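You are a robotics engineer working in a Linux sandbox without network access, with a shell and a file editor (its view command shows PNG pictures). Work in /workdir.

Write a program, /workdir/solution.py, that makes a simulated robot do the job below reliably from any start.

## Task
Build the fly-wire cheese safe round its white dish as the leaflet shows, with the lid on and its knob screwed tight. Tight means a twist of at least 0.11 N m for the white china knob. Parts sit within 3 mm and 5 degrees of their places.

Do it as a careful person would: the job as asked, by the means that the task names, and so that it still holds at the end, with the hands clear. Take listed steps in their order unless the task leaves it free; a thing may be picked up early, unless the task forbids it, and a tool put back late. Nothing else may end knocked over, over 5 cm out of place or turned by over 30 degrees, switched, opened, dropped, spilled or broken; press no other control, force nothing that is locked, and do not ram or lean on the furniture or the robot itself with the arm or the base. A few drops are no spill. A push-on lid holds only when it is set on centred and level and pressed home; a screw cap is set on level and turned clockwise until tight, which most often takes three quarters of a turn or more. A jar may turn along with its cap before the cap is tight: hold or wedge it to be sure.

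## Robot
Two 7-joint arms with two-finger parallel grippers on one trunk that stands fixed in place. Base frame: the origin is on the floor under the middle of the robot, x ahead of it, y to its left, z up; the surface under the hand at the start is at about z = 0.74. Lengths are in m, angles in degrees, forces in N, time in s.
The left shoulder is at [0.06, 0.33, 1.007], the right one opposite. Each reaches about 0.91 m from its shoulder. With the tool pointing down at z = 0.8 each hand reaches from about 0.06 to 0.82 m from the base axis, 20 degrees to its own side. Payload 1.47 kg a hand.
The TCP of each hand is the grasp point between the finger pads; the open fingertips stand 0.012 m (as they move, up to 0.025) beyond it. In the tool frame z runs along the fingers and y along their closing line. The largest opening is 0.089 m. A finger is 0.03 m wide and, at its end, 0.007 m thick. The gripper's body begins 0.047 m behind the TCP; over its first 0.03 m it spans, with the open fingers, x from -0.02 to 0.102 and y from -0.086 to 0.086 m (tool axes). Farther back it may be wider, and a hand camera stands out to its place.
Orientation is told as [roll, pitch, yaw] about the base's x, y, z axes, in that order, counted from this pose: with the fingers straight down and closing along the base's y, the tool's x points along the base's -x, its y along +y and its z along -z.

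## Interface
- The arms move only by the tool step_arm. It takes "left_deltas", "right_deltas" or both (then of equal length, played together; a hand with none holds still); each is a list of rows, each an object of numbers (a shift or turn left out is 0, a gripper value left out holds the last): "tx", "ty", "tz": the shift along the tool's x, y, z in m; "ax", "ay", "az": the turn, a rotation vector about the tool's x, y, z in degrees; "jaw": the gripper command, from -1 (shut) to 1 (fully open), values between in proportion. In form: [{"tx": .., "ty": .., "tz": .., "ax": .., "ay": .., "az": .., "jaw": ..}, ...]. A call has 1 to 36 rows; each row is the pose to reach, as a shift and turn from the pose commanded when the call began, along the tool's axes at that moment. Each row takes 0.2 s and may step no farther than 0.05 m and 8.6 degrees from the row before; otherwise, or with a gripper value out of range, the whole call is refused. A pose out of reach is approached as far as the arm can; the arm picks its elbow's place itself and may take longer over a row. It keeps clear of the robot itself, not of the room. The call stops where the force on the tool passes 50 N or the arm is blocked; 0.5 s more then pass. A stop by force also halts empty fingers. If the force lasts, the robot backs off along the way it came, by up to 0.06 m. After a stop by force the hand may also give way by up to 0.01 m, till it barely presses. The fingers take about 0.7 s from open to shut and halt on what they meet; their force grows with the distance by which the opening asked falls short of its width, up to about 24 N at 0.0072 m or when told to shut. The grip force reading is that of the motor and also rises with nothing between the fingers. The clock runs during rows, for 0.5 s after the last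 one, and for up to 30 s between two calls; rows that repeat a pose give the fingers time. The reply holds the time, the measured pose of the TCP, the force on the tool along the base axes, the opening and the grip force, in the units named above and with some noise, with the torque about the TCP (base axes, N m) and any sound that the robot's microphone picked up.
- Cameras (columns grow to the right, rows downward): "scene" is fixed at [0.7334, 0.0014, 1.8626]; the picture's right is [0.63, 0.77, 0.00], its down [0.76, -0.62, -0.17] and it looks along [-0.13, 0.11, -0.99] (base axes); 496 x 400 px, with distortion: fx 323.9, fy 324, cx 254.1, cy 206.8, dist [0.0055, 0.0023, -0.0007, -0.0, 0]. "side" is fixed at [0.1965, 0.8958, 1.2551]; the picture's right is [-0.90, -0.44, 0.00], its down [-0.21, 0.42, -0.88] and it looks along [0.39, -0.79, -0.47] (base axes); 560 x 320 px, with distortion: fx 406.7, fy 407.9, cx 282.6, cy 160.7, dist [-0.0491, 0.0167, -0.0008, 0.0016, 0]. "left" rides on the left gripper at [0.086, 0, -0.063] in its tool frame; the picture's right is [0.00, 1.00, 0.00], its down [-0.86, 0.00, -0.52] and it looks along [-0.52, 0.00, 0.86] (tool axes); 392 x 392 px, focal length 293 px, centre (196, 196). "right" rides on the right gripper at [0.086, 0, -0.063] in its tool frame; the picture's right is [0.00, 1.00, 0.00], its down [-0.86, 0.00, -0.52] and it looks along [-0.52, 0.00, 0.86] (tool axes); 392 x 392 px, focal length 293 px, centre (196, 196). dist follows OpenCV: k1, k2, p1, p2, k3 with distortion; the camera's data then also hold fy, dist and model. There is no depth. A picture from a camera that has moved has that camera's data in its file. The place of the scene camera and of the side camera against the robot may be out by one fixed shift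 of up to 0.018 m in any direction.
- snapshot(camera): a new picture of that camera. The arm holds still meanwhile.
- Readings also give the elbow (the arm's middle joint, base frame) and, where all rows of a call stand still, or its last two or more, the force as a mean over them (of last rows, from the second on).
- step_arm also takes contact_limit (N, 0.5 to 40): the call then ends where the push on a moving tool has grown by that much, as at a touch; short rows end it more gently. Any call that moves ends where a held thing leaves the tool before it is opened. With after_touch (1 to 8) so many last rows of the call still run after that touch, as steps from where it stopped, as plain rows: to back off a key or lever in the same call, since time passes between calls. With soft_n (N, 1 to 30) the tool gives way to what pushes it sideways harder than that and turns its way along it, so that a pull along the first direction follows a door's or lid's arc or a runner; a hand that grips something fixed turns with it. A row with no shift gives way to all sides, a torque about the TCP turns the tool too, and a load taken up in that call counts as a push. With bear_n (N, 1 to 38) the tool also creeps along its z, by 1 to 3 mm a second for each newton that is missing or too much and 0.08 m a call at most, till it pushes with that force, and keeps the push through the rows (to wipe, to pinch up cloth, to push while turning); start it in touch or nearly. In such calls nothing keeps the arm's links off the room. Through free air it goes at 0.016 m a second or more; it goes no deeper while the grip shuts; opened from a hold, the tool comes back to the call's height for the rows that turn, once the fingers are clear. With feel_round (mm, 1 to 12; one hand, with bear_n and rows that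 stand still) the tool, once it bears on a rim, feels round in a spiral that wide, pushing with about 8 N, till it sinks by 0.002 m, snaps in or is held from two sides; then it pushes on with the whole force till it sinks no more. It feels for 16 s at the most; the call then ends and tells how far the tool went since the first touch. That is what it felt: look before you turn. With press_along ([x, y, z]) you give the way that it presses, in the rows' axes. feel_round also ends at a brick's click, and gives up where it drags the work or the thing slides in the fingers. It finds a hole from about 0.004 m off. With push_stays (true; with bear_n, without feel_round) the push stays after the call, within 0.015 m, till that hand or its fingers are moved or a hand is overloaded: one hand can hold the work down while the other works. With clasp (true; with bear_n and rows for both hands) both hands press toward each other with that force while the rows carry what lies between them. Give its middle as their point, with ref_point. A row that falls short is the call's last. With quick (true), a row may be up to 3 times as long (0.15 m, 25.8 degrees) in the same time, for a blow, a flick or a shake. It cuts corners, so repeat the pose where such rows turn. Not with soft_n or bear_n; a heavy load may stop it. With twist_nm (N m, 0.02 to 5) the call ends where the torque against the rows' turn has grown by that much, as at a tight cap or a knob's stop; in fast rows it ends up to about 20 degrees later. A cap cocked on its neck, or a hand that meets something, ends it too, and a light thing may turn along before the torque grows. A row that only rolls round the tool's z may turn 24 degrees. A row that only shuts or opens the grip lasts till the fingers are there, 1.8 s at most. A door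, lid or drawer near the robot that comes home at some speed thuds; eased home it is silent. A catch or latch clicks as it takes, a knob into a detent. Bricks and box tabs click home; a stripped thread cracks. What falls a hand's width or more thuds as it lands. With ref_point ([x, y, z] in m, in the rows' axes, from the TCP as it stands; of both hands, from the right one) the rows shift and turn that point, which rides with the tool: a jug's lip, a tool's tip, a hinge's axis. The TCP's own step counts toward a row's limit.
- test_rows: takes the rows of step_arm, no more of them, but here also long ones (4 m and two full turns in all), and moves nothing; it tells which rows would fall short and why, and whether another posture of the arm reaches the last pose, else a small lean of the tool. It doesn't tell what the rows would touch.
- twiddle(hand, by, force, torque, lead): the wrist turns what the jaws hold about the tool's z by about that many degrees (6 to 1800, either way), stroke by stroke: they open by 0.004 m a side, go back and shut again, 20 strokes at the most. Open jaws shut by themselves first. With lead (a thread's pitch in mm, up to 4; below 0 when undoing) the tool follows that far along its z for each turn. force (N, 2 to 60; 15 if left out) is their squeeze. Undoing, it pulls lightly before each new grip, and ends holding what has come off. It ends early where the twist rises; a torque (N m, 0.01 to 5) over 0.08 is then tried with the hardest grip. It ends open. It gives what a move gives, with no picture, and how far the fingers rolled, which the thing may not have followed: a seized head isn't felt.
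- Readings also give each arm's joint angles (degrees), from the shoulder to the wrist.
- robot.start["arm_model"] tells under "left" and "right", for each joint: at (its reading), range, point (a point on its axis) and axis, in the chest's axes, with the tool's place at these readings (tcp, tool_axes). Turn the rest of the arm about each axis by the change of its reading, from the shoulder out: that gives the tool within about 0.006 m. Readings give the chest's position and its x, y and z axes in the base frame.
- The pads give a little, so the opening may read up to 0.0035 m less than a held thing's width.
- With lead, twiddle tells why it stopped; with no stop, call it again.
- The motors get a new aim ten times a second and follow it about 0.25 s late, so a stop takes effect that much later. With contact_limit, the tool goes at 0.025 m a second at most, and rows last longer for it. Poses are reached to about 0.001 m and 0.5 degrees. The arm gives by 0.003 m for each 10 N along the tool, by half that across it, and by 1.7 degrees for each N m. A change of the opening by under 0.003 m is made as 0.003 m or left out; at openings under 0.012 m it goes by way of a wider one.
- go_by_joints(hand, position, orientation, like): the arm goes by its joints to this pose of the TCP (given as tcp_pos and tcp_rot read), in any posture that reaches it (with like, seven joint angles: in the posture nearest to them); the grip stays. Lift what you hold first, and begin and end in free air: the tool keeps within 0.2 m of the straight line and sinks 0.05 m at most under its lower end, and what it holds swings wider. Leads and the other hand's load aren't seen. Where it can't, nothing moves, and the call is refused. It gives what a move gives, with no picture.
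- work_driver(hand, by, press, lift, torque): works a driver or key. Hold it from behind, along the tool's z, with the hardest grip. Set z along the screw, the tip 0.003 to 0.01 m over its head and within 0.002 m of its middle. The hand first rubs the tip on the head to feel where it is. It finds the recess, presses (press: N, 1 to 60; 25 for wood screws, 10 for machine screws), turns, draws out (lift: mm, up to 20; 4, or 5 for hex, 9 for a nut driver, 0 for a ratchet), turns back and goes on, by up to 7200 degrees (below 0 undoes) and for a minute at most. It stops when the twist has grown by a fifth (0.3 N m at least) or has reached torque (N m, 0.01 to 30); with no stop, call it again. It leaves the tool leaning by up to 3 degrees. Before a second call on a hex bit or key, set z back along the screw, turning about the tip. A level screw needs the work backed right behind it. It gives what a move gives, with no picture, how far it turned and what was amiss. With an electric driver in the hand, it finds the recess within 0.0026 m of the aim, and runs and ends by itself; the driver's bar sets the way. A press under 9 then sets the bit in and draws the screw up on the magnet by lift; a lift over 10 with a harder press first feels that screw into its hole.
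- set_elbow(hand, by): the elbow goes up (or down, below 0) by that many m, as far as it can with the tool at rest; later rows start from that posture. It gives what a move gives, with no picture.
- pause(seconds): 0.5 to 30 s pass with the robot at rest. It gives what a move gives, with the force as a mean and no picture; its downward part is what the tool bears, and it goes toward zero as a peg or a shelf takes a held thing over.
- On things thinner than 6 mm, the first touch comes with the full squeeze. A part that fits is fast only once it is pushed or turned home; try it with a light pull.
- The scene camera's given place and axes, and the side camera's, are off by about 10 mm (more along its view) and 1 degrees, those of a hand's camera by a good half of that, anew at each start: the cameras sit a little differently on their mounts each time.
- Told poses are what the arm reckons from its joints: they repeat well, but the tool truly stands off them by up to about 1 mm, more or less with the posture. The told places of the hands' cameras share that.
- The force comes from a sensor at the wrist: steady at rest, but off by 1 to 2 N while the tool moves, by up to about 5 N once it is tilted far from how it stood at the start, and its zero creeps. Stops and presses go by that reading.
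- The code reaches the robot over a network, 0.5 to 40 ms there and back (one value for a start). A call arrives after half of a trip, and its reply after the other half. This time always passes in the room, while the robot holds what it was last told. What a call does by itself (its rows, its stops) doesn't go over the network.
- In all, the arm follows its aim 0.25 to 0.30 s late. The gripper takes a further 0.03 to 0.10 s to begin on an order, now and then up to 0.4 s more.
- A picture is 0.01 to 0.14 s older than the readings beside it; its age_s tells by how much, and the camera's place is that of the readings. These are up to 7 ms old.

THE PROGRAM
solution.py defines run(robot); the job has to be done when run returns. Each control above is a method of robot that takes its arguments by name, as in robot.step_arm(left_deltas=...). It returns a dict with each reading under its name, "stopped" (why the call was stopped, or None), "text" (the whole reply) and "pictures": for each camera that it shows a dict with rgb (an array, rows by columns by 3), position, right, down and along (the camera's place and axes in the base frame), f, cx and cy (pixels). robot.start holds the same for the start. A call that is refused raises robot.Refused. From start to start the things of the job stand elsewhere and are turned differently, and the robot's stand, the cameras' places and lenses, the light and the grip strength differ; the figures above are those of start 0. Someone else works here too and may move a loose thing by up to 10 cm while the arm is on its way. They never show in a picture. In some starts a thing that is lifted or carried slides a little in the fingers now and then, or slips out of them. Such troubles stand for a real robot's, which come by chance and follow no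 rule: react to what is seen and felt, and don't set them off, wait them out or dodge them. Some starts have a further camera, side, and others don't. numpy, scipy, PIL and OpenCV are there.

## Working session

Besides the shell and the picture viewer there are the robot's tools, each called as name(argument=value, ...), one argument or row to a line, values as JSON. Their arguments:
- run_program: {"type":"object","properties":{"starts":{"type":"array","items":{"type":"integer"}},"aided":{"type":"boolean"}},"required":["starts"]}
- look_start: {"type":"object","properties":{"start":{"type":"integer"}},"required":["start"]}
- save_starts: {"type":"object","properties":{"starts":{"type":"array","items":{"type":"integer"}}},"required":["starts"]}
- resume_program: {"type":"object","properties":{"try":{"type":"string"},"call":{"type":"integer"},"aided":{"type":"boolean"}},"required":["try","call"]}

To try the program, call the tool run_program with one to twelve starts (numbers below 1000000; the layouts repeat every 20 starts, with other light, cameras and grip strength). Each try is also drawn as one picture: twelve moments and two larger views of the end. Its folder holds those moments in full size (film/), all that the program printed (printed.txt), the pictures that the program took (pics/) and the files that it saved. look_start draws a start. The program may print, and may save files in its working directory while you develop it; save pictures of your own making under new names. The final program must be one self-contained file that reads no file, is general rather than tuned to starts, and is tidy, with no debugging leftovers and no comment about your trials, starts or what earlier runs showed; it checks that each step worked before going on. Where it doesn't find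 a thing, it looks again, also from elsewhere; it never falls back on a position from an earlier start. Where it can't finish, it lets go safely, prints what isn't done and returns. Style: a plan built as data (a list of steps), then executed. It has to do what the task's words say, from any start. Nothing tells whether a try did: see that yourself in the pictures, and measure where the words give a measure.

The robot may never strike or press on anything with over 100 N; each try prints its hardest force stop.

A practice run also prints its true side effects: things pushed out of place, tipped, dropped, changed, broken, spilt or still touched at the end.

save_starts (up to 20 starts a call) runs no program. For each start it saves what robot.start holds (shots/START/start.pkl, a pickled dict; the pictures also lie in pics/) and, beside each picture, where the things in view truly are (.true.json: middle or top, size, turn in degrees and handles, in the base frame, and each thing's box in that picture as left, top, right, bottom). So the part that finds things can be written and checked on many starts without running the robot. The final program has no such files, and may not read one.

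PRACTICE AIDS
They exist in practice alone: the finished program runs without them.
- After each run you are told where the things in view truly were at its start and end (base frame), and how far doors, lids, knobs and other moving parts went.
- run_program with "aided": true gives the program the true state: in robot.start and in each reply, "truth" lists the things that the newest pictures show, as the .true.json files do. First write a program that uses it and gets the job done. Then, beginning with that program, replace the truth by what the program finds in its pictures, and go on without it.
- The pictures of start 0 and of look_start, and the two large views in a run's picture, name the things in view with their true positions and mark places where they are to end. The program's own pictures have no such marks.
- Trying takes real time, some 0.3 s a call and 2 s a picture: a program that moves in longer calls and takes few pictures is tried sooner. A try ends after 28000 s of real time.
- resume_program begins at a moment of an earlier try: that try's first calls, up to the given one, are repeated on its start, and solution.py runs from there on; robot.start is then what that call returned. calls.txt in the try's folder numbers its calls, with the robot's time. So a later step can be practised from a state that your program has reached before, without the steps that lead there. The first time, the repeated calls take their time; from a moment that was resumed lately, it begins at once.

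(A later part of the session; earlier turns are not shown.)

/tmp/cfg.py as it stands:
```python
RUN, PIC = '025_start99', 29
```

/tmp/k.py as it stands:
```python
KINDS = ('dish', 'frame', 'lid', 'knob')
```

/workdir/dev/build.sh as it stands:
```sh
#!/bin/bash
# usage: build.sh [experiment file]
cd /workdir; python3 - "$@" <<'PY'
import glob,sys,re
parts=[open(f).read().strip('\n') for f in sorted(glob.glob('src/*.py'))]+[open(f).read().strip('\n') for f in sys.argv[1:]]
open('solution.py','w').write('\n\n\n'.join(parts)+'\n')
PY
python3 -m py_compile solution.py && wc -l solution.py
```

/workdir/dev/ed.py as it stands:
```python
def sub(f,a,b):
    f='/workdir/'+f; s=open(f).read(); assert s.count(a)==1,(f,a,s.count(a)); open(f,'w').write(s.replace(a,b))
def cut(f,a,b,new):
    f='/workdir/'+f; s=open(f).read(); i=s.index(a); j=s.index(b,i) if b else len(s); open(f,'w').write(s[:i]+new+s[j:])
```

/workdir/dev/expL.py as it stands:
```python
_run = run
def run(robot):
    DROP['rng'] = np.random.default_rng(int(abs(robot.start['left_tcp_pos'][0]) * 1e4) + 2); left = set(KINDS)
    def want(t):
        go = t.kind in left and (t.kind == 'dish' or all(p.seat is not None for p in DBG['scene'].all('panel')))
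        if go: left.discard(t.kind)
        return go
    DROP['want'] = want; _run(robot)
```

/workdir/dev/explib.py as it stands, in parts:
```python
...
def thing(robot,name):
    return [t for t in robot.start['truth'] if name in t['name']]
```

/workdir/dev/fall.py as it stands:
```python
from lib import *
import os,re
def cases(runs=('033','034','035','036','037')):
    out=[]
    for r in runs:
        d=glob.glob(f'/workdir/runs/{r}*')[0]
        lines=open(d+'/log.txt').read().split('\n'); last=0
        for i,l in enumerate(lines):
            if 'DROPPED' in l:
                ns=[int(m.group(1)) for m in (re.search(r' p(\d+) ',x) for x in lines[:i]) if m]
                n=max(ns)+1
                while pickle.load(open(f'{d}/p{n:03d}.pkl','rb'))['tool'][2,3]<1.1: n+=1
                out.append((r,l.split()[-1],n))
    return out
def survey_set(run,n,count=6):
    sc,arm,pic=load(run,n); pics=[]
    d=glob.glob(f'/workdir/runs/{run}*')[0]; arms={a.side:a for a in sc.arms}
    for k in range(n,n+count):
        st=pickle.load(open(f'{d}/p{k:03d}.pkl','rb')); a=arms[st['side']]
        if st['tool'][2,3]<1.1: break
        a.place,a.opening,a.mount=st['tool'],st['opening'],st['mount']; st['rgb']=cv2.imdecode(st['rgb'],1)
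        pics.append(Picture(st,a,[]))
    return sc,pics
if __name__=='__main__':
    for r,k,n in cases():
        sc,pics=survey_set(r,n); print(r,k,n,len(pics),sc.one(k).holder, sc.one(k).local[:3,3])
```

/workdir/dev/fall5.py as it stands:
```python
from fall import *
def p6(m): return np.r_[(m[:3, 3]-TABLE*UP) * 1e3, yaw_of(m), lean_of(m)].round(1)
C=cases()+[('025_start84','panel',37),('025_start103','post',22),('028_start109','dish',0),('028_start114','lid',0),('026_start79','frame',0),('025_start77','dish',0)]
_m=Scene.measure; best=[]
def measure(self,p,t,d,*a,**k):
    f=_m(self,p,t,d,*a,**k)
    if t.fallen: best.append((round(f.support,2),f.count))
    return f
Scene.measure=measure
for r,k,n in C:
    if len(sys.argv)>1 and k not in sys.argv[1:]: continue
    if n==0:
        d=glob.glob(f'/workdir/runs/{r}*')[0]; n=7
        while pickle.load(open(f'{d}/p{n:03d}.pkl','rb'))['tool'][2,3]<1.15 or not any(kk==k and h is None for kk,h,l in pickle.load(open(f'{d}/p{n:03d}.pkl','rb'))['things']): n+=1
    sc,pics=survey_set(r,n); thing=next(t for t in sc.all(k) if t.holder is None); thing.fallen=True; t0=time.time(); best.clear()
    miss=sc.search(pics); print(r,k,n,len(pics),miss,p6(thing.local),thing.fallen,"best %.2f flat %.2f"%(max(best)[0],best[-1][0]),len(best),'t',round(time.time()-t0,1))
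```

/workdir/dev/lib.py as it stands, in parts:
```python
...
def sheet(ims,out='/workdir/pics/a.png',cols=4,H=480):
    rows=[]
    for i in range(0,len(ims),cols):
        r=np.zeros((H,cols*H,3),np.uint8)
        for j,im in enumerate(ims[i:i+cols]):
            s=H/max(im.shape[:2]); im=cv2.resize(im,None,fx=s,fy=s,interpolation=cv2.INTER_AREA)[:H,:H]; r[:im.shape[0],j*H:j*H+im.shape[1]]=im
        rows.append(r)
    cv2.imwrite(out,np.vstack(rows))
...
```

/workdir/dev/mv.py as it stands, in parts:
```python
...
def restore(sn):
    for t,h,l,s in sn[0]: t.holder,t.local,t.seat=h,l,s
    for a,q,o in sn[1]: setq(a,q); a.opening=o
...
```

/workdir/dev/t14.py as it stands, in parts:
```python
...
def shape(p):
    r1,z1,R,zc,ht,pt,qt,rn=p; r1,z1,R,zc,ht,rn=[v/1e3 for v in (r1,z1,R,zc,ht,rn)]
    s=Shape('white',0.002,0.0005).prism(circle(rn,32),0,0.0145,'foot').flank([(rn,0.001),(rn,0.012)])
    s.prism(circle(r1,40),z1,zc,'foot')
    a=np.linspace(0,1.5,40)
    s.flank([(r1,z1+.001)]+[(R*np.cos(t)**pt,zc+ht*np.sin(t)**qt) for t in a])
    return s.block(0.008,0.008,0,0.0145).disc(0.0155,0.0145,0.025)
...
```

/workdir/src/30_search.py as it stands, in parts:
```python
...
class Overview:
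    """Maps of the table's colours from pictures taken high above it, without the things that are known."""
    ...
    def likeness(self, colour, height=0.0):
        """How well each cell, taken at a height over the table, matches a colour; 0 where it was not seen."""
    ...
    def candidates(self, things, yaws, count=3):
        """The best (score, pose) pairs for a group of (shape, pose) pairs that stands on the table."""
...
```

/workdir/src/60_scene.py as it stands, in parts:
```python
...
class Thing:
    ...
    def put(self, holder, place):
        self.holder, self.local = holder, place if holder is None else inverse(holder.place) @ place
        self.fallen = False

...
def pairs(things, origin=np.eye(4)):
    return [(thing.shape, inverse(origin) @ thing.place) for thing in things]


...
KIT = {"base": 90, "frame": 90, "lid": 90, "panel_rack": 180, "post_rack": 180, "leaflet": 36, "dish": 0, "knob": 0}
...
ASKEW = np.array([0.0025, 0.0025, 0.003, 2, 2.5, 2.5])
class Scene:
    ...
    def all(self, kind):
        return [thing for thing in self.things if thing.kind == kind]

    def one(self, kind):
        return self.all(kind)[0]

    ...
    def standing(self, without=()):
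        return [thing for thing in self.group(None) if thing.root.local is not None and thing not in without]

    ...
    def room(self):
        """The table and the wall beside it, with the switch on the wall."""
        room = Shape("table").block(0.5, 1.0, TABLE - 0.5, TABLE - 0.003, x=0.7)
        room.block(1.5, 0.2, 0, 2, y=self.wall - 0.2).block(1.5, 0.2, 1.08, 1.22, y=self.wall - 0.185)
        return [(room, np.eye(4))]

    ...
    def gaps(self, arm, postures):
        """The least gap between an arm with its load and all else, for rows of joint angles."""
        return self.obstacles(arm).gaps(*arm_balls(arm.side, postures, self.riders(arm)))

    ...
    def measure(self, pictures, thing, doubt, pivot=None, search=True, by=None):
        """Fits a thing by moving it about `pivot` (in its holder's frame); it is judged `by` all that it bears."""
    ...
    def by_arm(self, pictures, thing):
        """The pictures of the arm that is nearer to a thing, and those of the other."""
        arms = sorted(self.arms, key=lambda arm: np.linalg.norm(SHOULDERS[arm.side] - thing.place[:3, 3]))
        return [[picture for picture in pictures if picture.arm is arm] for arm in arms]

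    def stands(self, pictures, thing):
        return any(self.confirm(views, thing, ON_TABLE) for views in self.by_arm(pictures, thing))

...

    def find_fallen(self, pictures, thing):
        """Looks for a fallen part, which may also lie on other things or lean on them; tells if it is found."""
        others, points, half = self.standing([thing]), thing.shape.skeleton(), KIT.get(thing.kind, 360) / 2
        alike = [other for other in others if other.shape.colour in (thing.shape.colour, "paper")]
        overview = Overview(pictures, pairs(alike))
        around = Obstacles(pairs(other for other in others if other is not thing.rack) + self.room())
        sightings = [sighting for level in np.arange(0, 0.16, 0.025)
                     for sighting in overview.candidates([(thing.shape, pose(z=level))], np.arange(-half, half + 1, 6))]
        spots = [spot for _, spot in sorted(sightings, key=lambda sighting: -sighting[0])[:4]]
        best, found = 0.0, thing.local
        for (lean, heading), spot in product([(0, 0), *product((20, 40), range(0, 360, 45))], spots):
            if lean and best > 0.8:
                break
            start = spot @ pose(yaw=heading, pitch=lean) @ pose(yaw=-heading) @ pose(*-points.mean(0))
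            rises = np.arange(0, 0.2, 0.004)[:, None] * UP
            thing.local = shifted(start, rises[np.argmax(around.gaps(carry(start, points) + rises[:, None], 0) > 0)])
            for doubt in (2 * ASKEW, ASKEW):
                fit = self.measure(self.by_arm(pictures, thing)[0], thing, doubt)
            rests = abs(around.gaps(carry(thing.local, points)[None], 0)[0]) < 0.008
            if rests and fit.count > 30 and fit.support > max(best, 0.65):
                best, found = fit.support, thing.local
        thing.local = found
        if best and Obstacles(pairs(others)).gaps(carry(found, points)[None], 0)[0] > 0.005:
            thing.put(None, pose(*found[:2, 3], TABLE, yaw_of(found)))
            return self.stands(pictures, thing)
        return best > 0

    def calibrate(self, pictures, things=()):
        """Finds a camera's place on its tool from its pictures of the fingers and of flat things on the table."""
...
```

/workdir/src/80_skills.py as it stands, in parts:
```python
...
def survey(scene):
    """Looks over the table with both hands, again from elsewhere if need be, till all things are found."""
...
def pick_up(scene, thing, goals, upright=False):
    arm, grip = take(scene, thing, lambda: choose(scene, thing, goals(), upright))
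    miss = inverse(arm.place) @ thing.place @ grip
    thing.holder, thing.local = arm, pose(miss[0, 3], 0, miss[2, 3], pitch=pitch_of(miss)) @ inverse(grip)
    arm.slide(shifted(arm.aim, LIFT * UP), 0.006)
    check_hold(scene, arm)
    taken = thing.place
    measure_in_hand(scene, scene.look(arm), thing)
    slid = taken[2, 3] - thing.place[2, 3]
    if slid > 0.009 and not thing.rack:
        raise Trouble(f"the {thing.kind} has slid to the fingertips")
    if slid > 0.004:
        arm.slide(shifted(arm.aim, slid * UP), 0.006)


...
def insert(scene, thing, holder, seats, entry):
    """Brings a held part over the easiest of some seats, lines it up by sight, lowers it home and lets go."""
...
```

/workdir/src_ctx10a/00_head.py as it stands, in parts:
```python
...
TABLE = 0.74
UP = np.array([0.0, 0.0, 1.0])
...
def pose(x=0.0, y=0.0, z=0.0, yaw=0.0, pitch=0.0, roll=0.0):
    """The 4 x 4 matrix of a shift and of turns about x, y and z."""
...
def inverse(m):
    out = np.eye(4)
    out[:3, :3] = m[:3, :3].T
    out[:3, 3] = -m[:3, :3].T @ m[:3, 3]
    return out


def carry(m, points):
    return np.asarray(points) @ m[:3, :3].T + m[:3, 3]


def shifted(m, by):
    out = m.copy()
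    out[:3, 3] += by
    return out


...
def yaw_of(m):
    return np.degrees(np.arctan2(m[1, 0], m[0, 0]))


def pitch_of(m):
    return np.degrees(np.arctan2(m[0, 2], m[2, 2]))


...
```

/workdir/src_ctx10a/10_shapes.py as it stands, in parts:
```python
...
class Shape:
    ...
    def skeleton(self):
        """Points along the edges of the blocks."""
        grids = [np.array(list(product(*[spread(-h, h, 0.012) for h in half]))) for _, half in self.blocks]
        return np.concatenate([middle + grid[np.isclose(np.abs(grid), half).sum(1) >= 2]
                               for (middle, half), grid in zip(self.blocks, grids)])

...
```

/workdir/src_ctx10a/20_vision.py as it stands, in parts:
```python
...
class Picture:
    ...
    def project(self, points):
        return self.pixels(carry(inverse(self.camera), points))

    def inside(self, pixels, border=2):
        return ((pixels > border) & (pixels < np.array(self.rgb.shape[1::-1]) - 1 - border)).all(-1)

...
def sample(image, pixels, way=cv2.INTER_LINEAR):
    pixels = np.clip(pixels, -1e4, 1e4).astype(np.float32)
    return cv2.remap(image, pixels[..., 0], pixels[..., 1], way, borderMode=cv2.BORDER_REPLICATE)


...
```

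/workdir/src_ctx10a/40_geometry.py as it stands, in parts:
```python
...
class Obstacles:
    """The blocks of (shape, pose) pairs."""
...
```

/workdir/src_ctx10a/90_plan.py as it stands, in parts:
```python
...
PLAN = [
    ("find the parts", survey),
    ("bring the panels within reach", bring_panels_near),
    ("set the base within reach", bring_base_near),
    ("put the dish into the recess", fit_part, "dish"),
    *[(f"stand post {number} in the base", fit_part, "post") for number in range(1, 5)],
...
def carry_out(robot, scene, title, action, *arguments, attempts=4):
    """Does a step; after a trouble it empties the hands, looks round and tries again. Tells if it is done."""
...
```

```bash
cd /workdir; python3 - <<'EOF'
import sys; sys.path.insert(0,'dev')
from ed import *
sub('src/80_skills.py','''    thing.holder, thing.local = arm, pose(miss[0, 3], 0, miss[2, 3], pitch=pitch_of(miss)) @ inverse(grip)
''','''    thing.put(arm, arm.place @ pose(miss[0, 3], 0, miss[2, 3], pitch=pitch_of(miss)) @ inverse(grip))
''')
EOF
echo "KINDS = ('dish','frame','lid')" > /tmp/k.py; dev/build.sh dev/dbg.py dev/drop.py /tmp/k.py dev/expL.py
```

```text
1772 solution.py
```

resume_program(
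  try="028_start101",
  call=1,
)

```text
start 101: the program ran to its end; ended at 254 s after 118 calls; force stops 0; side effects: none; picture: runs/038_start101/film.png
truly, at the start (base frame, m): oak safe base middle [0.662, -0.021, 0.751], turned -89.0 degrees; grooved corner post middle [0.463, 0.309, 0.811], turned -77.0 degrees; fly-wire panel middle [0.592, 0.176, 0.798], turned -83.0 degrees; grooved corner post middle [0.476, 0.256, 0.811], turned 13.0 degrees; fly-wire panel middle [0.638, 0.182, 0.798], turned -83.0 degrees; grooved corner post middle [0.488, 0.204, 0.811], turned -77.0 degrees; fly-wire panel middle [0.683, 0.187, 0.798], turned -83.0 degrees; grooved corner post middle [0.5, 0.151, 0.811], turned -167.0 degrees; fly-wire panel middle [0.729, 0.193, 0.798], turned -83.0 degrees; white cheese dish middle [0.66, 0.388, 0.754], turned 171.0 degrees; square top frame middle [0.502, -0.279, 0.747], turned -5.0 degrees; green safe lid middle [0.762, -0.354, 0.759], turned 156.0 degrees; white china knob middle [0.726, -0.194, 0.754], turned 59.0 degrees; post rack middle [0.482, 0.23, 0.751], turned -77.0 degrees; panel rack middle [0.66, 0.185, 0.75], turned -83.0 degrees
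truly, at the end (base frame, m): oak safe base middle [0.584, -0.039, 0.751], turned -89.0 degrees; grooved corner post middle [0.463, 0.309, 0.811], turned -77.0 degrees; fly-wire panel middle [0.592, 0.177, 0.798], turned -83.0 degrees; grooved corner post middle [0.476, 0.256, 0.811], turned 13.0 degrees; fly-wire panel middle [0.641, 0.184, 0.798], turned -83.0 degrees; grooved corner post middle [0.488, 0.204, 0.811], turned -77.0 degrees; fly-wire panel middle [0.683, 0.188, 0.798], turned -83.0 degrees; grooved corner post middle [0.5, 0.151, 0.811], turned -167.0 degrees; fly-wire panel middle [0.729, 0.193, 0.798], turned -83.0 degrees; white cheese dish middle [0.658, 0.063, 0.772], turned -114.0 degrees; square top frame middle [0.502, -0.279, 0.747], turned -5.0 degrees; green safe lid middle [0.762, -0.354, 0.759], turned 156.0 degrees; white china knob middle [0.726, -0.194, 0.754], turned 59.0 degrees; living room light switch middle [0.55, -0.537, 1.15], slid to -0.0 (shut 0.0, open 0.003)
truly, parts that move: living room light switch slides from 0 (shut) to 3 (open) mm: -0 at the start, -0 to -0 on the way, -0 at the end
DROPPED dish at share 0.83, foot [0.586, -0.04, 0.135]
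put the dish into the recess: the dish has slipped out of the fingers
put the dish into the recess: no free spot was found for the dish
put the dish into the recess: no free spot was found for the dish
put the dish into the recess: no free spot was found for the dish
Not done: put the dish into the recess; stand post 1 in the base; stand post 2 in the base; stand post 3 in the base; stand post 4 in the base; see that the panels are still within reach; slide panel 1 into the grooves; slide panel 2 into the grooves; slide panel 3 into the grooves; slide panel 4 into the grooves; set the top frame on the pegs; put the lid on; set the knob on its stud; screw the knob tight; take the hands clear
```

resume_program(
  try="028_start102",
  call=1,
)

```text
start 102: the program ran to its end; ended at 1010 s after 522 calls; force stops 0; side effects: none; picture: runs/039_start102/film.png
truly, at the start (base frame, m): oak safe base middle [0.533, -0.03, 0.751], turned -89.0 degrees; grooved corner post middle [0.392, 0.151, 0.811], turned -103.0 degrees; fly-wire panel middle [0.523, 0.198, 0.798], turned -83.0 degrees; grooved corner post middle [0.38, 0.099, 0.811], turned -13.0 degrees; fly-wire panel middle [0.568, 0.204, 0.798], turned -83.0 degrees; grooved corner post middle [0.367, 0.046, 0.811], turned -103.0 degrees; fly-wire panel middle [0.614, 0.209, 0.798], turned -83.0 degrees; grooved corner post middle [0.355, -0.006, 0.811], turned 167.0 degrees; fly-wire panel middle [0.66, 0.214, 0.798], turned -83.0 degrees; white cheese dish middle [0.46, 0.401, 0.754], turned 97.0 degrees; square top frame middle [0.467, -0.23, 0.747], turned -88.0 degrees; green safe lid middle [0.672, -0.344, 0.759], turned 173.0 degrees; white china knob middle [0.426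, -0.435, 0.754], turned -61.0 degrees; post rack middle [0.374, 0.073, 0.751], turned -103.0 degrees; living room light switch middle [0.45, -0.587, 1.15], slid to -0.0 (shut 0.0, open 0.003); panel rack middle [0.591, 0.206, 0.75], turned -83.0 degrees
truly, at the end (base frame, m): oak safe base middle [0.533, -0.03, 0.751], turned -89.0 degrees; grooved corner post middle [0.607, -0.101, 0.812], turned 91.0 degrees; fly-wire panel middle [0.606, -0.028, 0.814], turned -89.0 degrees; grooved corner post middle [0.604, 0.044, 0.811], turned -179.0 degrees; fly-wire panel middle [0.535, -0.102, 0.814], turned -179.0 degrees; grooved corner post middle [0.463, -0.103, 0.812], turned 1.0 degrees; fly-wire panel middle [0.533, 0.043, 0.814], turned -179.0 degrees; grooved corner post middle [0.46, 0.041, 0.812], turned -89.0 degrees; fly-wire panel middle [0.462, -0.031, 0.814], turned 91.0 degrees; white cheese dish middle [0.533, -0.03, 0.77], turned 133.0 degrees; square top frame middle [0.531, -0.027, 0.88], turned -12.0 degrees; green safe lid middle [0.672, -0.344, 0.759], turned 173.0 degrees; white china knob middle [0.426, -0.435, 0.754], turned -61.0 degrees; living room light switch middle [0.45, -0.587, 1.15], slid to -0.0 (shut 0.0, open 0.003)
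truly, parts that move: living room light switch slides from 0 (shut) to 3 (open) mm: -0 at the start, -0 to -0 on the way, -0 at the end
DROPPED dish at share 0.52, foot [0.547, 0.148, 0.17]
put the dish into the recess: the dish has slipped out of the fingers
DROPPED frame at share 0.95, foot [0.533, 0.0, 0.187]
set the top frame on the pegs: the frame has slipped out of the fingers
set the top frame on the pegs: not found: frame
set the top frame on the pegs: not found: frame
set the top frame on the pegs: not found: frame
Not done: set the top frame on the pegs; put the lid on; set the knob on its stud; screw the knob tight; take the hands clear
```

resume_program(
  try="028_start116",
  call=1,
)

```text
start 116: the program ran to its end; ended at 892 s after 555 calls; force stops 0; side effects: none; picture: runs/040_start116/film.png
truly, at the start (base frame, m): oak safe base middle [0.601, -0.054, 0.751], turned 177.0 degrees; grooved corner post middle [0.535, 0.241, 0.811], turned -87.0 degrees; fly-wire panel middle [0.634, 0.147, 0.798], turned -91.0 degrees; grooved corner post middle [0.538, 0.187, 0.811], turned 3.0 degrees; fly-wire panel middle [0.68, 0.147, 0.798], turned -91.0 degrees; grooved corner post middle [0.54, 0.133, 0.811], turned -87.0 degrees; fly-wire panel middle [0.726, 0.146, 0.798], turned -91.0 degrees; grooved corner post middle [0.543, 0.079, 0.811], turned -177.0 degrees; fly-wire panel middle [0.772, 0.146, 0.798], turned -91.0 degrees; white cheese dish middle [0.633, 0.382, 0.754], turned 26.0 degrees; square top frame middle [0.558, -0.294, 0.747], turned -85.0 degrees; green safe lid middle [0.784, -0.314, 0.759], turned -165.0 degrees; white china knob middle [0.55, -0.437, 0.754], turned 159.0 degrees; post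 rack middle [0.539, 0.16, 0.751], turned -87.0 degrees; panel rack middle [0.703, 0.147, 0.75], turned -91.0 degrees
truly, at the end (base frame, m): oak safe base middle [0.601, -0.054, 0.751], turned 177.0 degrees; grooved corner post middle [0.669, -0.129, 0.811], turned 88.0 degrees; fly-wire panel middle [0.673, -0.058, 0.814], turned -93.0 degrees; grooved corner post middle [0.676, 0.015, 0.811], turned 178.0 degrees; fly-wire panel middle [0.597, -0.126, 0.814], turned -3.0 degrees; grooved corner post middle [0.526, -0.122, 0.811], turned -3.0 degrees; fly-wire panel middle [0.605, 0.018, 0.814], turned 177.0 degrees; grooved corner post middle [0.533, 0.022, 0.811], turned -93.0 degrees; fly-wire panel middle [0.529, -0.05, 0.814], turned -93.0 degrees; white cheese dish middle [0.601, -0.053, 0.77], turned 88.0 degrees; square top frame middle [0.601, -0.054, 0.874], turned -3.0 degrees; green safe lid middle [0.601, -0.054, 0.892], turned -94.0 degrees; white china knob middle [0.601, -0.054, 0.916], turned 155.0 degrees
DROPPED dish at share 0.34, foot [0.658, 0.241, 0.165]
put the dish into the recess: the dish has slipped out of the fingers
DROPPED frame at share 0.72, foot [0.636, -0.166, 0.184]
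set the top frame on the pegs: the frame has slipped out of the fingers
DROPPED lid at share 0.88, foot [0.613, -0.065, 0.259]
put the lid on: the lid has slipped out of the fingers
The cheese safe is built and its knob is tight.
```

resume_program(
  try="028_start104",
  call=1,
)

```text
start 104: the program ran to its end; ended at 1045 s after 529 calls; force stops 0; side effects: none; picture: runs/041_start104/film.png
truly, at the start (base frame, m): oak safe base middle [0.402, -0.175, 0.751], turned -123.0 degrees; grooved corner post middle [0.355, 0.19, 0.811], turned -123.0 degrees; fly-wire panel middle [0.436, 0.045, 0.798], turned -88.0 degrees; grooved corner post middle [0.326, 0.144, 0.811], turned -33.0 degrees; fly-wire panel middle [0.482, 0.046, 0.798], turned -88.0 degrees; grooved corner post middle [0.297, 0.099, 0.811], turned -123.0 degrees; fly-wire panel middle [0.528, 0.048, 0.798], turned -88.0 degrees; grooved corner post middle [0.268, 0.053, 0.811], turned 147.0 degrees; fly-wire panel middle [0.574, 0.049, 0.798], turned -88.0 degrees; white cheese dish middle [0.61, 0.248, 0.754], turned -180.0 degrees; square top frame middle [0.343, -0.432, 0.747], turned -120.0 degrees; green safe lid middle [0.625, -0.457, 0.759], turned -91.0 degrees; white china knob middle [0.568, -0.229, 0.754], turned 96.0 degrees; post rack middle [0.312, 0.122, 0.751], turned -123.0 degrees; panel rack middle [0.505, 0.047, 0.75], turned -88.0 degrees; cheese safe leaflet middle [0.736, -0.122, 0.873], turned -96.0 degrees
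truly, at the end (base frame, m): oak safe base middle [0.402, -0.175, 0.751], turned -123.0 degrees; grooved corner post middle [0.502, -0.154, 0.811], turned 147.0 degrees; fly-wire panel middle [0.463, -0.214, 0.814], turned -123.0 degrees; grooved corner post middle [0.423, -0.275, 0.812], turned 57.0 degrees; fly-wire panel middle [0.363, -0.235, 0.814], turned -33.0 degrees; grooved corner post middle [0.303, -0.196, 0.812], turned -33.0 degrees; fly-wire panel middle [0.441, -0.115, 0.814], turned 147.0 degrees; grooved corner post middle [0.381, -0.076, 0.811], turned -123.0 degrees; fly-wire panel middle [0.342, -0.136, 0.814], turned -123.0 degrees; white cheese dish middle [0.403, -0.176, 0.77], turned 121.0 degrees; square top frame middle [0.412, -0.291, 0.818], turned -18.0 degrees; green safe lid middle [0.625, -0.457, 0.759], turned -91.0 degrees; white china knob middle [0.568, -0.229, 0.754], turned 96.0 degrees; living room light switch middle [0.35, -0.687, 1.15], slid to -0.0 (shut 0.0, open 0.003)
truly, parts that move: living room light switch slides from 0 (shut) to 3 (open) mm: -0 at the start, -0 to -0 on the way, -0 at the end
DROPPED dish at share 0.73, foot [0.441, -0.141, 0.162]
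put the dish into the recess: the dish has slipped out of the fingers
DROPPED frame at share 0.88, foot [0.388, -0.222, 0.188]
set the top frame on the pegs: the frame has slipped out of the fingers
set the top frame on the pegs: not found: frame
set the top frame on the pegs: not found: frame
set the top frame on the pegs: not found: frame
Not done: set the top frame on the pegs; put the lid on; set the knob on its stud; screw the knob tight; take the hands clear
```

```bash
cd /workdir/dev; python3 - <<'EOF'
from fall import *
C=cases(('038','039','041')); print(C); ims=[]
for (r,k,n),at in zip([c for c in C if c[0]=='038' or c[1]=='frame'],[(0.658,0.063,0.772),(0.531,-0.027,0.88),(0.412,-0.291,0.818)]):
    sc,pics=survey_set(r,n)
    def crop(p,at,r=90):
        c=p.project(np.array([at]))[0].astype(int); im=cv2.copyMakeBorder(p.rgb[:,:,::-1].copy(),300,300,300,300,0)
        c=np.clip(c,-200,590)+300; return im[c[1]-r:c[1]+r,c[0]-r:c[0]+r]
    P=sorted(pics,key=lambda p:np.linalg.norm(p.project(np.array([at]))[0]-196))[:3]
    ims+=[crop(p,at,100) for p in P]
sheet(ims,cols=3,H=330)
EOF
grep -A200 "DROPPED" ../runs/038_start101/log.txt | grep " dish \|RAISED" | head -12 | cut -c1-120
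```

```text
[('038', 'dish', 11), ('039', 'dish', 9), ('039', 'frame', 66), ('041', 'dish', 9), ('041', 'frame', 66)]
93   insert RAISED Trouble('the dish has slipped out of the fingers')
123    p11 dish 0.49/147 [ 3.7  4.7 -5.5  0.1 -1.7 -9.3]
123    p11 dish 0.48/147 [ 0.2 -0.3  0.1 -0.  -0.5 -1.2]
123    p11 dish 0.47/159 [-1.5  9.8 -4.8 -0.   2.3 -5.9]
123    p11 dish 0.48/162 [-0.2 -0.1 -0.1 -0.   0.5 -0.8]
123    p11 dish 0.46/158 [ 6.2  2.2  3.7  0.   2.4 -5.5]
123    p11 dish 0.47/165 [-0.2 -0.2 -0.2 -0.   0.5 -0.7]
123    p11 dish 0.22/175 [-1.3  6.8  8.2 -0.  -3.  -5.9]
123    p11 dish 0.22/171 [ 1.4  1.7  1.5 -0.  -1.5 -1.2]
123    p11 dish 0.42/177 [  2.4   3.5  -4.3  -0.  -10.8  -8.7]
123    p11 dish 0.40/178 [ 2.9  2.8  1.9 -0.   0.2 -3.3]
123    p11 dish 0.38/180 [-1.3  8.1 -4.6 -0.1 -9.6 -8.7]
```

View /workdir/pics/a.png

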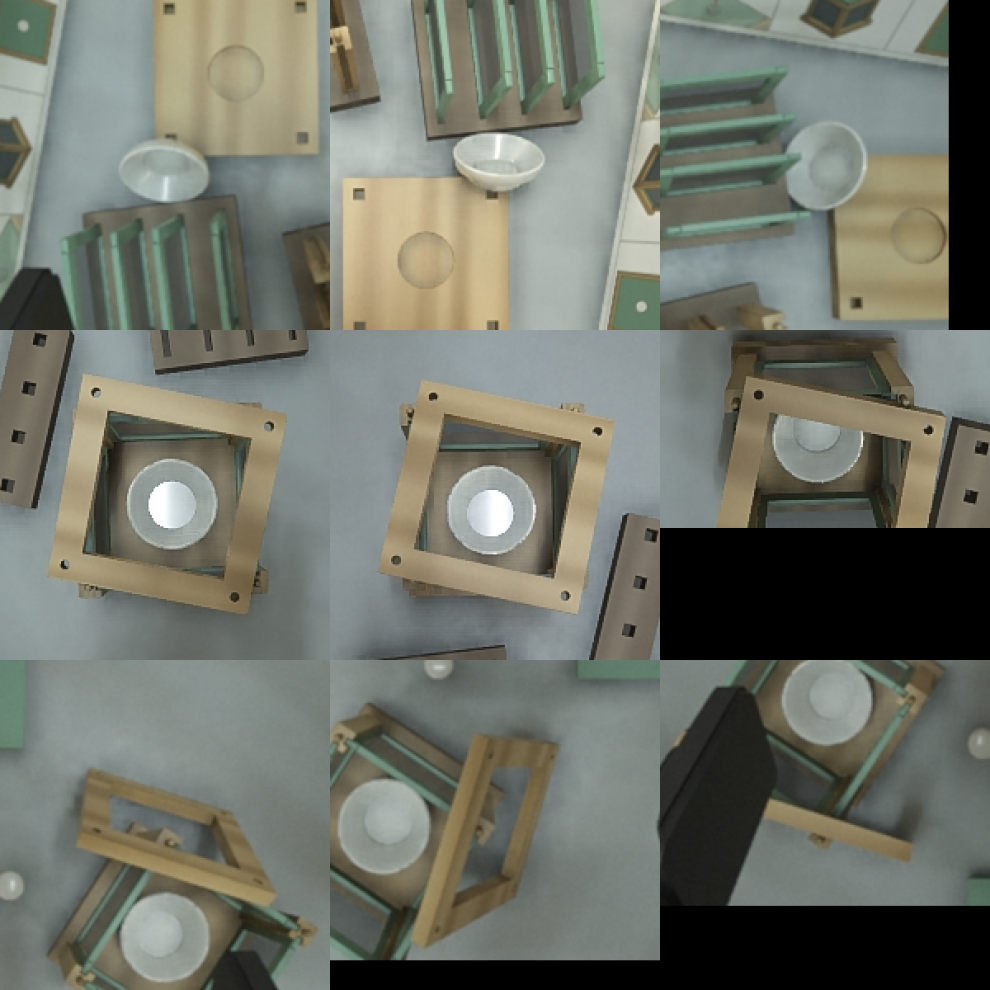

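```bash
cd /workdir; python3 - <<'EOF'
import sys; sys.path.insert(0,'dev')
from ed import *
f='src/60_scene.py'
cut(f,'''    def find_fallen(self, pictures, thing):''','''        best, found = 0.0, thing.local
        for (lean''','''    def sightings(self, pictures, thing):
        """Spots at which a part's colour and outline show at some height, with and without things of that colour."""
        half = KIT.get(thing.kind, 360) / 2
        for colours in (("paper", thing.shape.colour), ("paper",)):
            overview = Overview(pictures, pairs(t for t in self.standing([thing]) if t.shape.colour in colours))
            found = [candidate for level in np.arange(0, 0.16, 0.025) for candidate in
                     overview.candidates([(thing.shape, pose(z=level))], np.arange(-half, half + 1, 6))]
            yield from [spot for _, spot in sorted(found, key=lambda candidate: -candidate[0])[:3]]

    def find_fallen(self, pictures, thing):
        """Looks for a fallen part, which may also lie on other things or lean on them; tells if it is found."""
        others, points, spots = self.standing([thing]), thing.shape.skeleton(), list(self.sightings(pictures, thing))
        around = Obstacles(pairs(other for other in others if other is not thing.rack) + self.room())
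''')
EOF
sed -n '/def sightings/,/def calibrate/p' src/60_scene.py; cd dev; sed -i "s/^C=cases()+/C=cases(('033','034','035','036','037','038','039','040','041'))+/" fall5.py; (python3 fall5.py frame lid > /tmp/a.txt &  python3 fall5.py dish panel > /tmp/b.txt; wait; cat /tmp/a.txt /tmp/b.txt)
```

```text
    def sightings(self, pictures, thing):
        """Spots at which a part's colour and outline show at some height, with and without things of that colour."""
        half = KIT.get(thing.kind, 360) / 2
        for colours in (("paper", thing.shape.colour), ("paper",)):
            overview = Overview(pictures, pairs(t for t in self.standing([thing]) if t.shape.colour in colours))
            found = [candidate for level in np.arange(0, 0.16, 0.025) for candidate in
                     overview.candidates([(thing.shape, pose(z=level))], np.arange(-half, half + 1, 6))]
            yield from [spot for _, spot in sorted(found, key=lambda candidate: -candidate[0])[:3]]

    def find_fallen(self, pictures, thing):
        """Looks for a fallen part, which may also lie on other things or lean on them; tells if it is found."""
        others, points, spots = self.standing([thing]), thing.shape.skeleton(), list(self.sightings(pictures, thing))
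        around = Obstacles(pairs(other for other in others if other is not thing.rack) + self.room())
        best, found = 0.0, thing.local
        for (lean, heading), spot in product([(0, 0), *product((20, 40), range(0, 360, 45))], spots):
            if lean and best > 0.8:
                break
            start = spot @ pose(yaw=heading, pitch=lean) @ pose(yaw=-heading) @ pose(*-points.mean(0))
            rises = np.arange(0, 0.2, 0.004)[:, None] * UP
            thing.local = shifted(start, rises[np.argmax(around.gaps(carry(start, points) + rises[:, None], 0) > 0)])
            for doubt in (2 * ASKEW, ASKEW):
                fit = self.measure(self.by_arm(pictures, thing)[0], thing, doubt)
            rests = abs(around.gaps(carry(thing.local, points)[None], 0)[0]) < 0.008
            if rests and fit.count > 30 and fit.support > max(best, 0.65):
                best, found = fit.support, thing.local
        thing.local = found
        if best and Obstacles(pairs(others)).gaps(carry(found, points)[None], 0)[0] > 0.005:
            thing.put(None, pose(*found[:2, 3], TABLE, yaw_of(found)))
            return self.stands(pictures, thing)
        return best > 0

    def calibrate(self, pictures, things=()):
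035 frame 70 6 [] [ 577.  -211.9   65.5  -26.9   38.2] True best 0.92 flat 0.92 194 t 68.0
037 frame 70 6 [] [ 544.4 -313.5    0.     5.9    0. ] False best 1.00 flat 1.00 12 t 12.1
037 lid 83 6 [] [ 727.6 -206.7   -1.7   -6.1    1.8] True best 0.87 flat 0.24 12 t 9.6
039 frame 66 6 ['frame'] [532.7   0.2   0.   91.    0. ] True best 0.51 flat 0.34 204 t 78.6
040 frame 70 6 [] [ 654.8 -192.7   65.5    6.6   50. ] True best 0.98 flat 0.98 186 t 64.3
040 lid 83 6 [] [636.2 -82.4 143.9 -16.7   2.5] True best 0.87 flat 0.87 12 t 7.9
041 frame 66 6 ['frame'] [ 388.2 -220.9    0.    50.2    0. ] True best 0.65 flat 0.62 204 t 37.5
028_start114 lid 62 6 [] [ 569.9 -347.5    0.    -4.4    0. ] False best 0.92 flat 0.92 12 t 5.8
026_start79 frame 8 6 [] [ 566.8 -197.2    0.    -0.6    0. ] False best 1.00 flat 0.59 12 t 7.6
033 dish 11 6 [] [615.   27.3  20.9  -0.    1.2] True best 0.92 flat 0.92 12 t 8.1
034 dish 9 6 [] [547.3 188.6 103.9   0.    2.9] True best 0.95 flat 0.95 12 t 10.0
035 dish 11 6 [] [648.  262.4   3.5   0.    6.4] True best 0.88 flat 0.88 12 t 9.8
036 dish 9 6 [] [ 457.6 -153.5   22.7   -0.     1.3] True best 1.00 flat 1.00 12 t 10.0
037 dish 13 6 [] [619.1 377.4   0.    0.    0. ] False best 0.87 flat 0.86 12 t 9.6
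038 dish 11 6 [] [658.8  51.   21.3   0.6  47.9] True best 0.87 flat 0.86 134 t 31.4
039 dish 9 6 [] [544.2 166.9 106.2  -0.    6.8] True best 0.92 flat 0.34 12 t 7.3
040 dish 11 6 [] [645.9 292.6   0.   -0.    0. ] False best 0.90 flat 0.90 12 t 8.6
041 dish 9 6 [] [ 466.  -153.8   21.5   -0.     1.1] True best 1.00 flat 0.99 12 t 7.0
025_start84 panel 37 6 [] [479.2  25.6  16.3 -93.8  14.5] True best 0.83 flat 0.23 204 t 70.7
028_start109 dish 10 6 [] [728.9 338.2   0.    0.    0. ] False best 0.91 flat 0.91 12 t 8.4
025_start77 dish 11 6 [] [715.8 345.9   0.    0.9   0. ] False best 0.81 flat 0.37 204 t 46.1
```

```bash
cd /workdir/dev; python3 - <<'EOF'
from fall import *
sc,pics=survey_set('039',66); thing=sc.one('frame')
ov=Overview(pics,pairs([sc.one('leaflet')]))
for level in np.arange(0,0.16,0.025):
    print(level,[(round(float(s),2),(p[:2,3]*1e3).round().tolist(),round(yaw_of(p))) for s,p in ov.candidates([(thing.shape,pose(z=level))],np.arange(-45,46,6))])
m=ov.likeness('oak',0.15); cv2.imwrite('/workdir/pics/a.png',cv2.resize((m*255).astype(np.uint8),None,fx=2,fy=2))
for p,t,_ in ov.views:
    px=p.project(carry(pose(0.531,-0.027,0.887,-12),[[0.0725,0,0],[0,0.0725,0],[-0.0725,0,0],[0,-0.0725,0]]))
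    print(p.inside(px),sample(t,px[None])[0].round(2).tolist())
EOF
```

```text
0.0 [(0.13, [290.0, -536.0], -3), (0.13, [350.0, -536.0], -3), (0.12, [562.0, 16.0], -15)]
0.025 [(0.16, [514.0, 4.0], -9), (0.15, [554.0, 0.0], -9), (0.13, [306.0, -516.0], -3)]
0.05 [(0.19, [522.0, 4.0], -15), (0.15, [510.0, -56.0], -15), (0.14, [318.0, -504.0], -3)]
0.07500000000000001 [(0.24, [526.0, -8.0], -15), (0.23, [518.0, -48.0], -15), (0.16, [338.0, -484.0], -3)]
0.1 [(0.45, [530.0, -28.0], -15), (0.21, [518.0, -56.0], -15), (0.18, [538.0, 28.0], -9)]
0.125 [(0.59, [530.0, -28.0], -9), (0.23, [538.0, 24.0], -9), (0.21, [522.0, -76.0], -9)]
0.15000000000000002 [(0.5, [534.0, -24.0], -9), (0.19, [542.0, 24.0], -9), (0.19, [526.0, -76.0], -9)]
[False  True False False] [[0.550000011920929, 0.07000000029802322, -0.14000000059604645], [0.4699999988079071, 0.05999999865889549, 0.009999999776482582], [0.41999998688697815, 0.05000000074505806, 0.05000000074505806], [0.03999999910593033, -0.0, 0.029999999329447746]]
[ True  True  True  True] [[0.41999998688697815, 0.03999999910593033, -0.03999999910593033], [0.3400000035762787, 0.029999999329447746, 0.2199999988079071], [0.4099999964237213, 0.03999999910593033, 0.029999999329447746], [0.38999998569488525, 0.03999999910593033, 0.03999999910593033]]
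[False  True False False] [[0.5199999809265137, 0.05999999865889549, -0.17000000178813934], [0.4699999988079071, 0.03999999910593033, -0.07999999821186066], [0.4300000071525574, 0.05000000074505806, -0.019999999552965164], [0.05000000074505806, 0.009999999776482582, 0.019999999552965164]]
[ True False False  True] [[0.4099999964237213, 0.03999999910593033, 0.019999999552965164], [0.0, -0.0, -0.20999999344348907], [0.47999998927116394, 0.05000000074505806, 0.10000000149011612], [0.3400000035762787, 0.029999999329447746, 0.10000000149011612]]
[ True  True  True  True] [[0.4300000071525574, 0.03999999910593033, -0.15000000596046448], [0.33000001311302185, 0.029999999329447746, 0.20000000298023224], [0.3700000047683716, 0.029999999329447746, 0.09000000357627869], [0.44999998807907104, 0.03999999910593033, -0.07999999821186066]]
[ True False  True  True] [[0.4300000071525574, 0.03999999910593033, -0.07000000029802322], [0.0, -0.0, -0.07999999821186066], [0.46000000834465027, 0.03999999910593033, 0.12999999523162842], [0.3700000047683716, 0.029999999329447746, -0.07000000029802322]]
```

```bash
cd /workdir; python3 - <<'EOF'
import sys; sys.path.insert(0,'dev')
from ed import *
f='src/60_scene.py'
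cut(f,'''    def sightings(self, pictures, thing):''','''            for doubt in (2 * ASKEW, ASKEW):''','''    def sightings(self, pictures, thing):
        """Level poses at which a part's colour and outline show, with and without the things of that colour."""
        half = KIT.get(thing.kind, 360) / 2
        for colours in (("paper", thing.shape.colour), ("paper",)):
            overview = Overview(pictures, pairs(t for t in self.standing([thing]) if t.shape.colour in colours))
            found = [(score, spot @ pose(z=level)) for level in np.arange(0, 0.16, 0.025) for score, spot in
                     overview.candidates([(thing.shape, pose(z=level))], np.arange(-half, half + 1, 6))]
            yield from [spot for _, spot in sorted(found, key=lambda candidate: -candidate[0])[:3]]

    def find_fallen(self, pictures, thing):
        """Looks for a fallen part, which may also lie on other things or lean on them; tells if it is found."""
        others, points, spots = self.standing([thing]), thing.shape.skeleton(), list(self.sightings(pictures, thing))
        around = Obstacles(pairs(other for other in others if other is not thing.rack) + self.room())
        best, found, rises = 0.0, thing.local, np.arange(0, 0.2, 0.004)[:, None] * UP
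        for (lean, heading), spot in product([(0, 0), *product((20, 45), range(0, 360, 45))], spots):
            if lean and best > 0.8:
                break
            start = spot @ pose(yaw=heading, pitch=lean) @ pose(yaw=-heading) @ pose(*-points.mean(0))
            thing.local = shifted(start, rises[np.argmax(around.gaps(carry(start, points) + rises[:, None], 0) > 0)])
''')
EOF
cd dev; (python3 fall5.py frame lid > /tmp/a.txt &  python3 fall5.py dish panel > /tmp/b.txt; wait; cat /tmp/a.txt /tmp/b.txt)
```

```text
035 frame 70 6 [] [ 577.  -211.9   65.5  -26.9   38.2] True best 0.92 flat 0.92 194 t 68.2
037 frame 70 6 [] [ 544.4 -313.5    0.     5.9    0. ] False best 1.00 flat 0.60 12 t 13.0
037 lid 83 6 [] [ 727.6 -206.7   -1.6   -6.1    1.7] True best 0.86 flat 0.24 12 t 10.7
039 frame 66 6 ['frame'] [532.7   0.2   0.   91.    0. ] True best 0.98 flat 0.39 204 t 82.0
040 frame 70 6 [] [ 653.2 -176.6   83.7    6.4   49.8] True best 0.84 flat 0.36 204 t 71.9
040 lid 83 6 [] [636.2 -82.4 143.9 -16.7   2.4] True best 0.88 flat 0.87 12 t 8.4
041 frame 66 6 ['frame'] [ 388.2 -220.9    0.    50.2    0. ] True best 0.63 flat 0.63 204 t 39.1
028_start114 lid 62 6 [] [ 569.9 -347.5    0.    -4.4    0. ] False best 0.92 flat 0.68 12 t 6.1
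026_start79 frame 8 6 [] [ 566.8 -197.2    0.    -0.6    0. ] False best 1.00 flat 0.59 12 t 7.8
033 dish 11 6 [] [614.9  27.3  20.9  -0.    1.2] True best 0.92 flat 0.92 12 t 8.6
034 dish 9 6 [] [547.3 188.6 103.9   0.    2.9] True best 0.95 flat 0.95 12 t 9.7
035 dish 11 6 [] [648.  262.4   3.6  -0.    6.5] True best 0.89 flat 0.89 12 t 10.0
036 dish 9 6 [] [ 457.6 -153.5   22.7   -0.     1.4] True best 1.00 flat 1.00 12 t 9.7
037 dish 13 6 [] [619.1 377.4   0.    0.    0. ] False best 0.87 flat 0.87 12 t 9.6
038 dish 11 6 [] [658.8  51.   21.3   0.7  47.9] True best 0.87 flat 0.86 134 t 31.2
039 dish 9 6 [] [544.2 166.9 106.2  -0.    6.8] True best 0.92 flat 0.31 12 t 8.3
040 dish 11 6 [] [645.9 292.6   0.   -0.    0. ] False best 0.90 flat 0.42 12 t 8.4
041 dish 9 6 [] [ 466.  -153.8   21.5   -0.     1.2] True best 1.00 flat 0.99 12 t 8.5
025_start84 panel 37 6 [] [473.3  52.8  14.2 -97.5  12.2] True best 0.83 flat 0.18 204 t 74.8
028_start109 dish 10 6 [] [728.9 338.2   0.   -0.    0. ] False best 0.91 flat 0.91 12 t 8.8
025_start77 dish 11 6 [] [715.8 345.9   0.   -1.    0. ] False best 0.81 flat 0.29 204 t 49.2
```

```bash
cd /workdir; python3 - <<'EOF'
import sys; sys.path.insert(0,'dev')
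from ed import *
f='src/60_scene.py'
cut(f,'''    def find_fallen(self, pictures, thing):''','''    def calibrate(self, pictures, things=()):''','''    def find_fallen(self, pictures, thing):
        """Looks for a fallen part, which may also lie on other things or lean on them; tells if it is found."""
        others, points, spots = self.standing([thing]), thing.shape.skeleton(), list(self.sightings(pictures, thing))
        around = Obstacles(pairs(other for other in others if other is not thing.rack) + self.room())
        best, found = 0.0, thing.local
        for leans, lowest in (([(0, 0)], 0.0), (product((20, 40), range(0, 360, 45)), -0.15)):
            rises = np.arange(lowest, 0.2, 0.004)[:, None] * UP
            for (lean, heading), spot in product(leans, spots if best < 0.8 else []):
                start = spot @ pose(yaw=heading, pitch=lean) @ pose(yaw=-heading) @ pose(*-points.mean(0))
                clear = around.gaps(carry(start, points) + rises[:, None], 0) > 0
                thing.local = shifted(start, rises[clear.argmax()])
                for doubt in (2 * ASKEW, ASKEW):
                    fit = self.measure(self.by_arm(pictures, thing)[0], thing, doubt)
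                possible = around.gaps(carry(thing.local, points)[None], 0)[0] > -0.008
                if possible and fit.count > 30 and fit.support > max(best, 0.65):
                    best, found = fit.support, thing.local
        thing.local = found
        alone = Obstacles(pairs(others)).gaps(carry(found, points)[None], 0)[0] > 0.005
        if best and alone and found[2, 3] < TABLE + 0.008:
            thing.put(None, pose(*found[:2, 3], TABLE, yaw_of(found)))
            return self.stands(pictures, thing)
        return best > 0

''')
EOF
cd dev; (python3 fall5.py frame lid > /tmp/a.txt &  python3 fall5.py dish panel knob post > /tmp/b.txt; wait; cat /tmp/a.txt /tmp/b.txt)
```

```text
035 frame 70 6 [] [ 577.  -211.9   65.5  -26.9   38.2] True best 0.92 flat 0.92 204 t 78.8
037 frame 70 6 [] [ 544.4 -313.5    0.     5.9    0. ] False best 1.00 flat 0.60 12 t 11.8
037 lid 83 6 [] [ 727.6 -206.7   -1.6   -6.1    1.7] True best 0.86 flat 0.24 12 t 12.4
039 frame 66 6 [] [531.  -26.2 133.8 -11.9   5. ] True best 0.98 flat 0.42 12 t 18.3
040 frame 70 6 [] [ 654.8 -192.7   65.5    6.6   50. ] True best 0.98 flat 0.36 204 t 70.5
040 lid 83 6 [] [636.2 -82.4 143.9 -16.7   2.4] True best 0.88 flat 0.87 12 t 15.2
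041 frame 66 6 ['frame'] [ 388.2 -220.9    0.    50.2    0. ] True best 0.61 flat 0.51 204 t 81.3
028_start114 lid 62 6 [] [ 569.9 -347.5    0.    -4.4    0. ] False best 0.92 flat 0.68 12 t 7.9
026_start79 frame 8 6 [] [ 566.8 -197.2    0.    -0.6    0. ] False best 1.00 flat 0.59 12 t 8.5
033 dish 11 6 [] [614.9  27.3  20.9  -0.    1.2] True best 0.92 flat 0.92 12 t 8.3
034 dish 9 6 [] [547.3 188.6 103.9   0.    2.9] True best 0.95 flat 0.95 12 t 9.1
035 dish 11 6 [] [648.  262.4   3.6  -0.    6.5] True best 0.89 flat 0.89 12 t 9.1
036 dish 9 6 [] [ 457.6 -153.5   22.7   -0.     1.4] True best 1.00 flat 1.00 12 t 9.6
037 dish 13 6 [] [619.1 377.4   0.    0.    0. ] False best 0.87 flat 0.87 12 t 9.0
037 knob 96 6 [] [ 664.7 -299.1    0.     5.2    0. ] False best 0.85 flat 0.68 204 t 37.4
038 dish 11 6 [] [658.8  51.   21.3   0.6  47.9] True best 0.87 flat 0.42 204 t 45.3
039 dish 9 6 [] [544.2 166.9 106.2  -0.    6.8] True best 0.92 flat 0.31 12 t 9.4
040 dish 11 6 [] [645.9 292.6   0.   -0.    0. ] False best 0.90 flat 0.42 12 t 9.2
041 dish 9 6 [] [ 466.  -153.8   21.5   -0.     1.2] True best 1.00 flat 0.99 12 t 10.1
025_start84 panel 37 6 [] [482.2  31.4  16.2 -95.9   0.5] True best 0.83 flat 0.25 12 t 14.0
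025_start103 post 22 6 ['post'] [540.8 300.8   0.  102.2   0. ] True best 0.52 flat 0.21 204 t 62.6
028_start109 dish 10 6 [] [728.9 338.2   0.   -0.    0. ] False best 0.91 flat 0.91 12 t 10.3
025_start77 dish 11 6 [] [715.8 345.9   0.   -1.    0. ] False best 0.81 flat 0.37 204 t 49.6
```

```bash
cd /workdir; cat dev/exp.sh dev/restore.py; ls dev/exp*.py; tail -n 12 dev/expJ.py; grep -n "32[0-9]\.\| 31[0-9]\." runs/025_start84/calls.txt | cut -c1-120 | head
```

```text
#!/bin/bash
# exp.sh experiment run pic
cd /workdir; echo "RUN, PIC = '$2', $3" > /tmp/cfg.py; dev/build.sh dev/dbg.py dev/restore.py /tmp/cfg.py dev/$1.py; grep snapshot runs/$2/calls.txt | sed -n "$3p"
def restore(robot, run, n):
    """The scene as it was at picture n of a run."""
    import glob
    d = glob.glob(f'/workdir/runs/{run}*')[0]; sc = Scene(robot); arms = {a.side: a for a in sc.arms}
    for k in range(7, n + 1):
        st = pickle.load(open(f'{d}/p{k:03d}.pkl', 'rb')); arms[st['side']].mount = st['mount']
    for t, (k, h, l) in zip(sc.things, st['things']):
        t.holder = sc.things[h] if isinstance(h, int) else h and arms[h]; t.local = l
        how = HANDLING.get(t.kind)
        if how and isinstance(t.holder, Thing) and t.holder.kind == how.holder:
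            t.seat = int(np.argmin([apart(s, l)[0] for s in how.seats]))
        if t.kind in KIT: sc.homes[t] = pose(*t.place[:2, 3], TABLE, yaw_of(t.place))
    S = pickle.load(open('/workdir/dev/scenes.pkl', 'rb'))[int(d.split('start')[-1]) % 20]
    for k, p in S['places'].items(): sc.homes[sc.one(k)] = p
    sc.table, sc.wall, sc.calibrated = S['table'], S['wall'], True; turn_parking_outward(sc)
    return sc
dev/expA.py
dev/expB.py
dev/expC.py
dev/expD.py
dev/expE.py
dev/expF.py
dev/expG.py
dev/expH.py
dev/expI.py
dev/expJ.py
dev/expK.py
dev/expL.py
dev/expS.py
dev/exphead.py
dev/explib.py
    f = sc.measure([pic], p, [0.003, 0.003, 0, 2, 0, 0], pose(*carry(p.place, (0, 0, 0.05)))); print('fit', f.support, f.count, p6(p.place))
    up = np.sign(p.place[2, 1]); arm.jaws(0.03)
    for x in (0.0, 0.0605):
        tool = pose(*carry(p.place, (x, 0, 0.052))[:2], TABLE + 0.0253, yaw_of(p.place) + 90) @ DOWN
        tool = min((tool, tool @ pose(yaw=180)), key=lambda t: abs(solve('left', t)[0][0, 6]))
        travel(sc, arm, shifted(tool, 0.03 * UP)); save(f'b{x}', sc.look(arm)); arm.slide(shifted(tool, 0.012 * UP))
        ok = arm.slide(shifted(tool, -0.003 * UP), 0.001, contact_limit=2); arm.rest()
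        print(x, ok, 'tip above table', (arm.place[2, 3] - 0.0253 - TABLE) * 1e3, arm.force)
        if x == 0: arm.slide(shifted(tool, 0.03 * UP))
    arm.jaws(0); print('width', arm.opening * 1e3, arm.force); save('c', sc.look(arm))
    arm.slide(shifted(arm.aim, 0.04 * UP), 0.004); print('lifted', arm.opening * 1e3, arm.force, arm.torque * 100, arm.stopped); save('d', sc.look(arm))
    cv2.imwrite('e.png', robot.snapshot(camera='scene')['pictures']['scene']['rgb'][:, :, ::-1])
194:194 310.5 s pause
195:195 310.6 s snapshot
196:196 311.6 s step_arm
197:197 314.4 s step_arm
198:198 315.8 s step_arm
199:199 317.6 s step_arm
200:200 319.4 s go_by_joints
201:201 320.7 s go_by_joints
202:202 323.1 s step_arm
203:203 325.8 s go_by_joints
```

```bash
cd /workdir; cat > dev/expM.py <<'EOF'
def run(robot):
    sc = restore(robot, RUN, PIC)
    for t in sc.all('panel'):
        if t.holder is None: t.fallen = True
    survey(sc)
    for step in [s for s in PLAN if 'slide panel' in s[0]][1:3]:
        print(step[0], carry_out(robot, sc, *step))
EOF
dev/exp.sh expM 025_start84 37
```

```text
1772 solution.py
205 326.9 s snapshot
```

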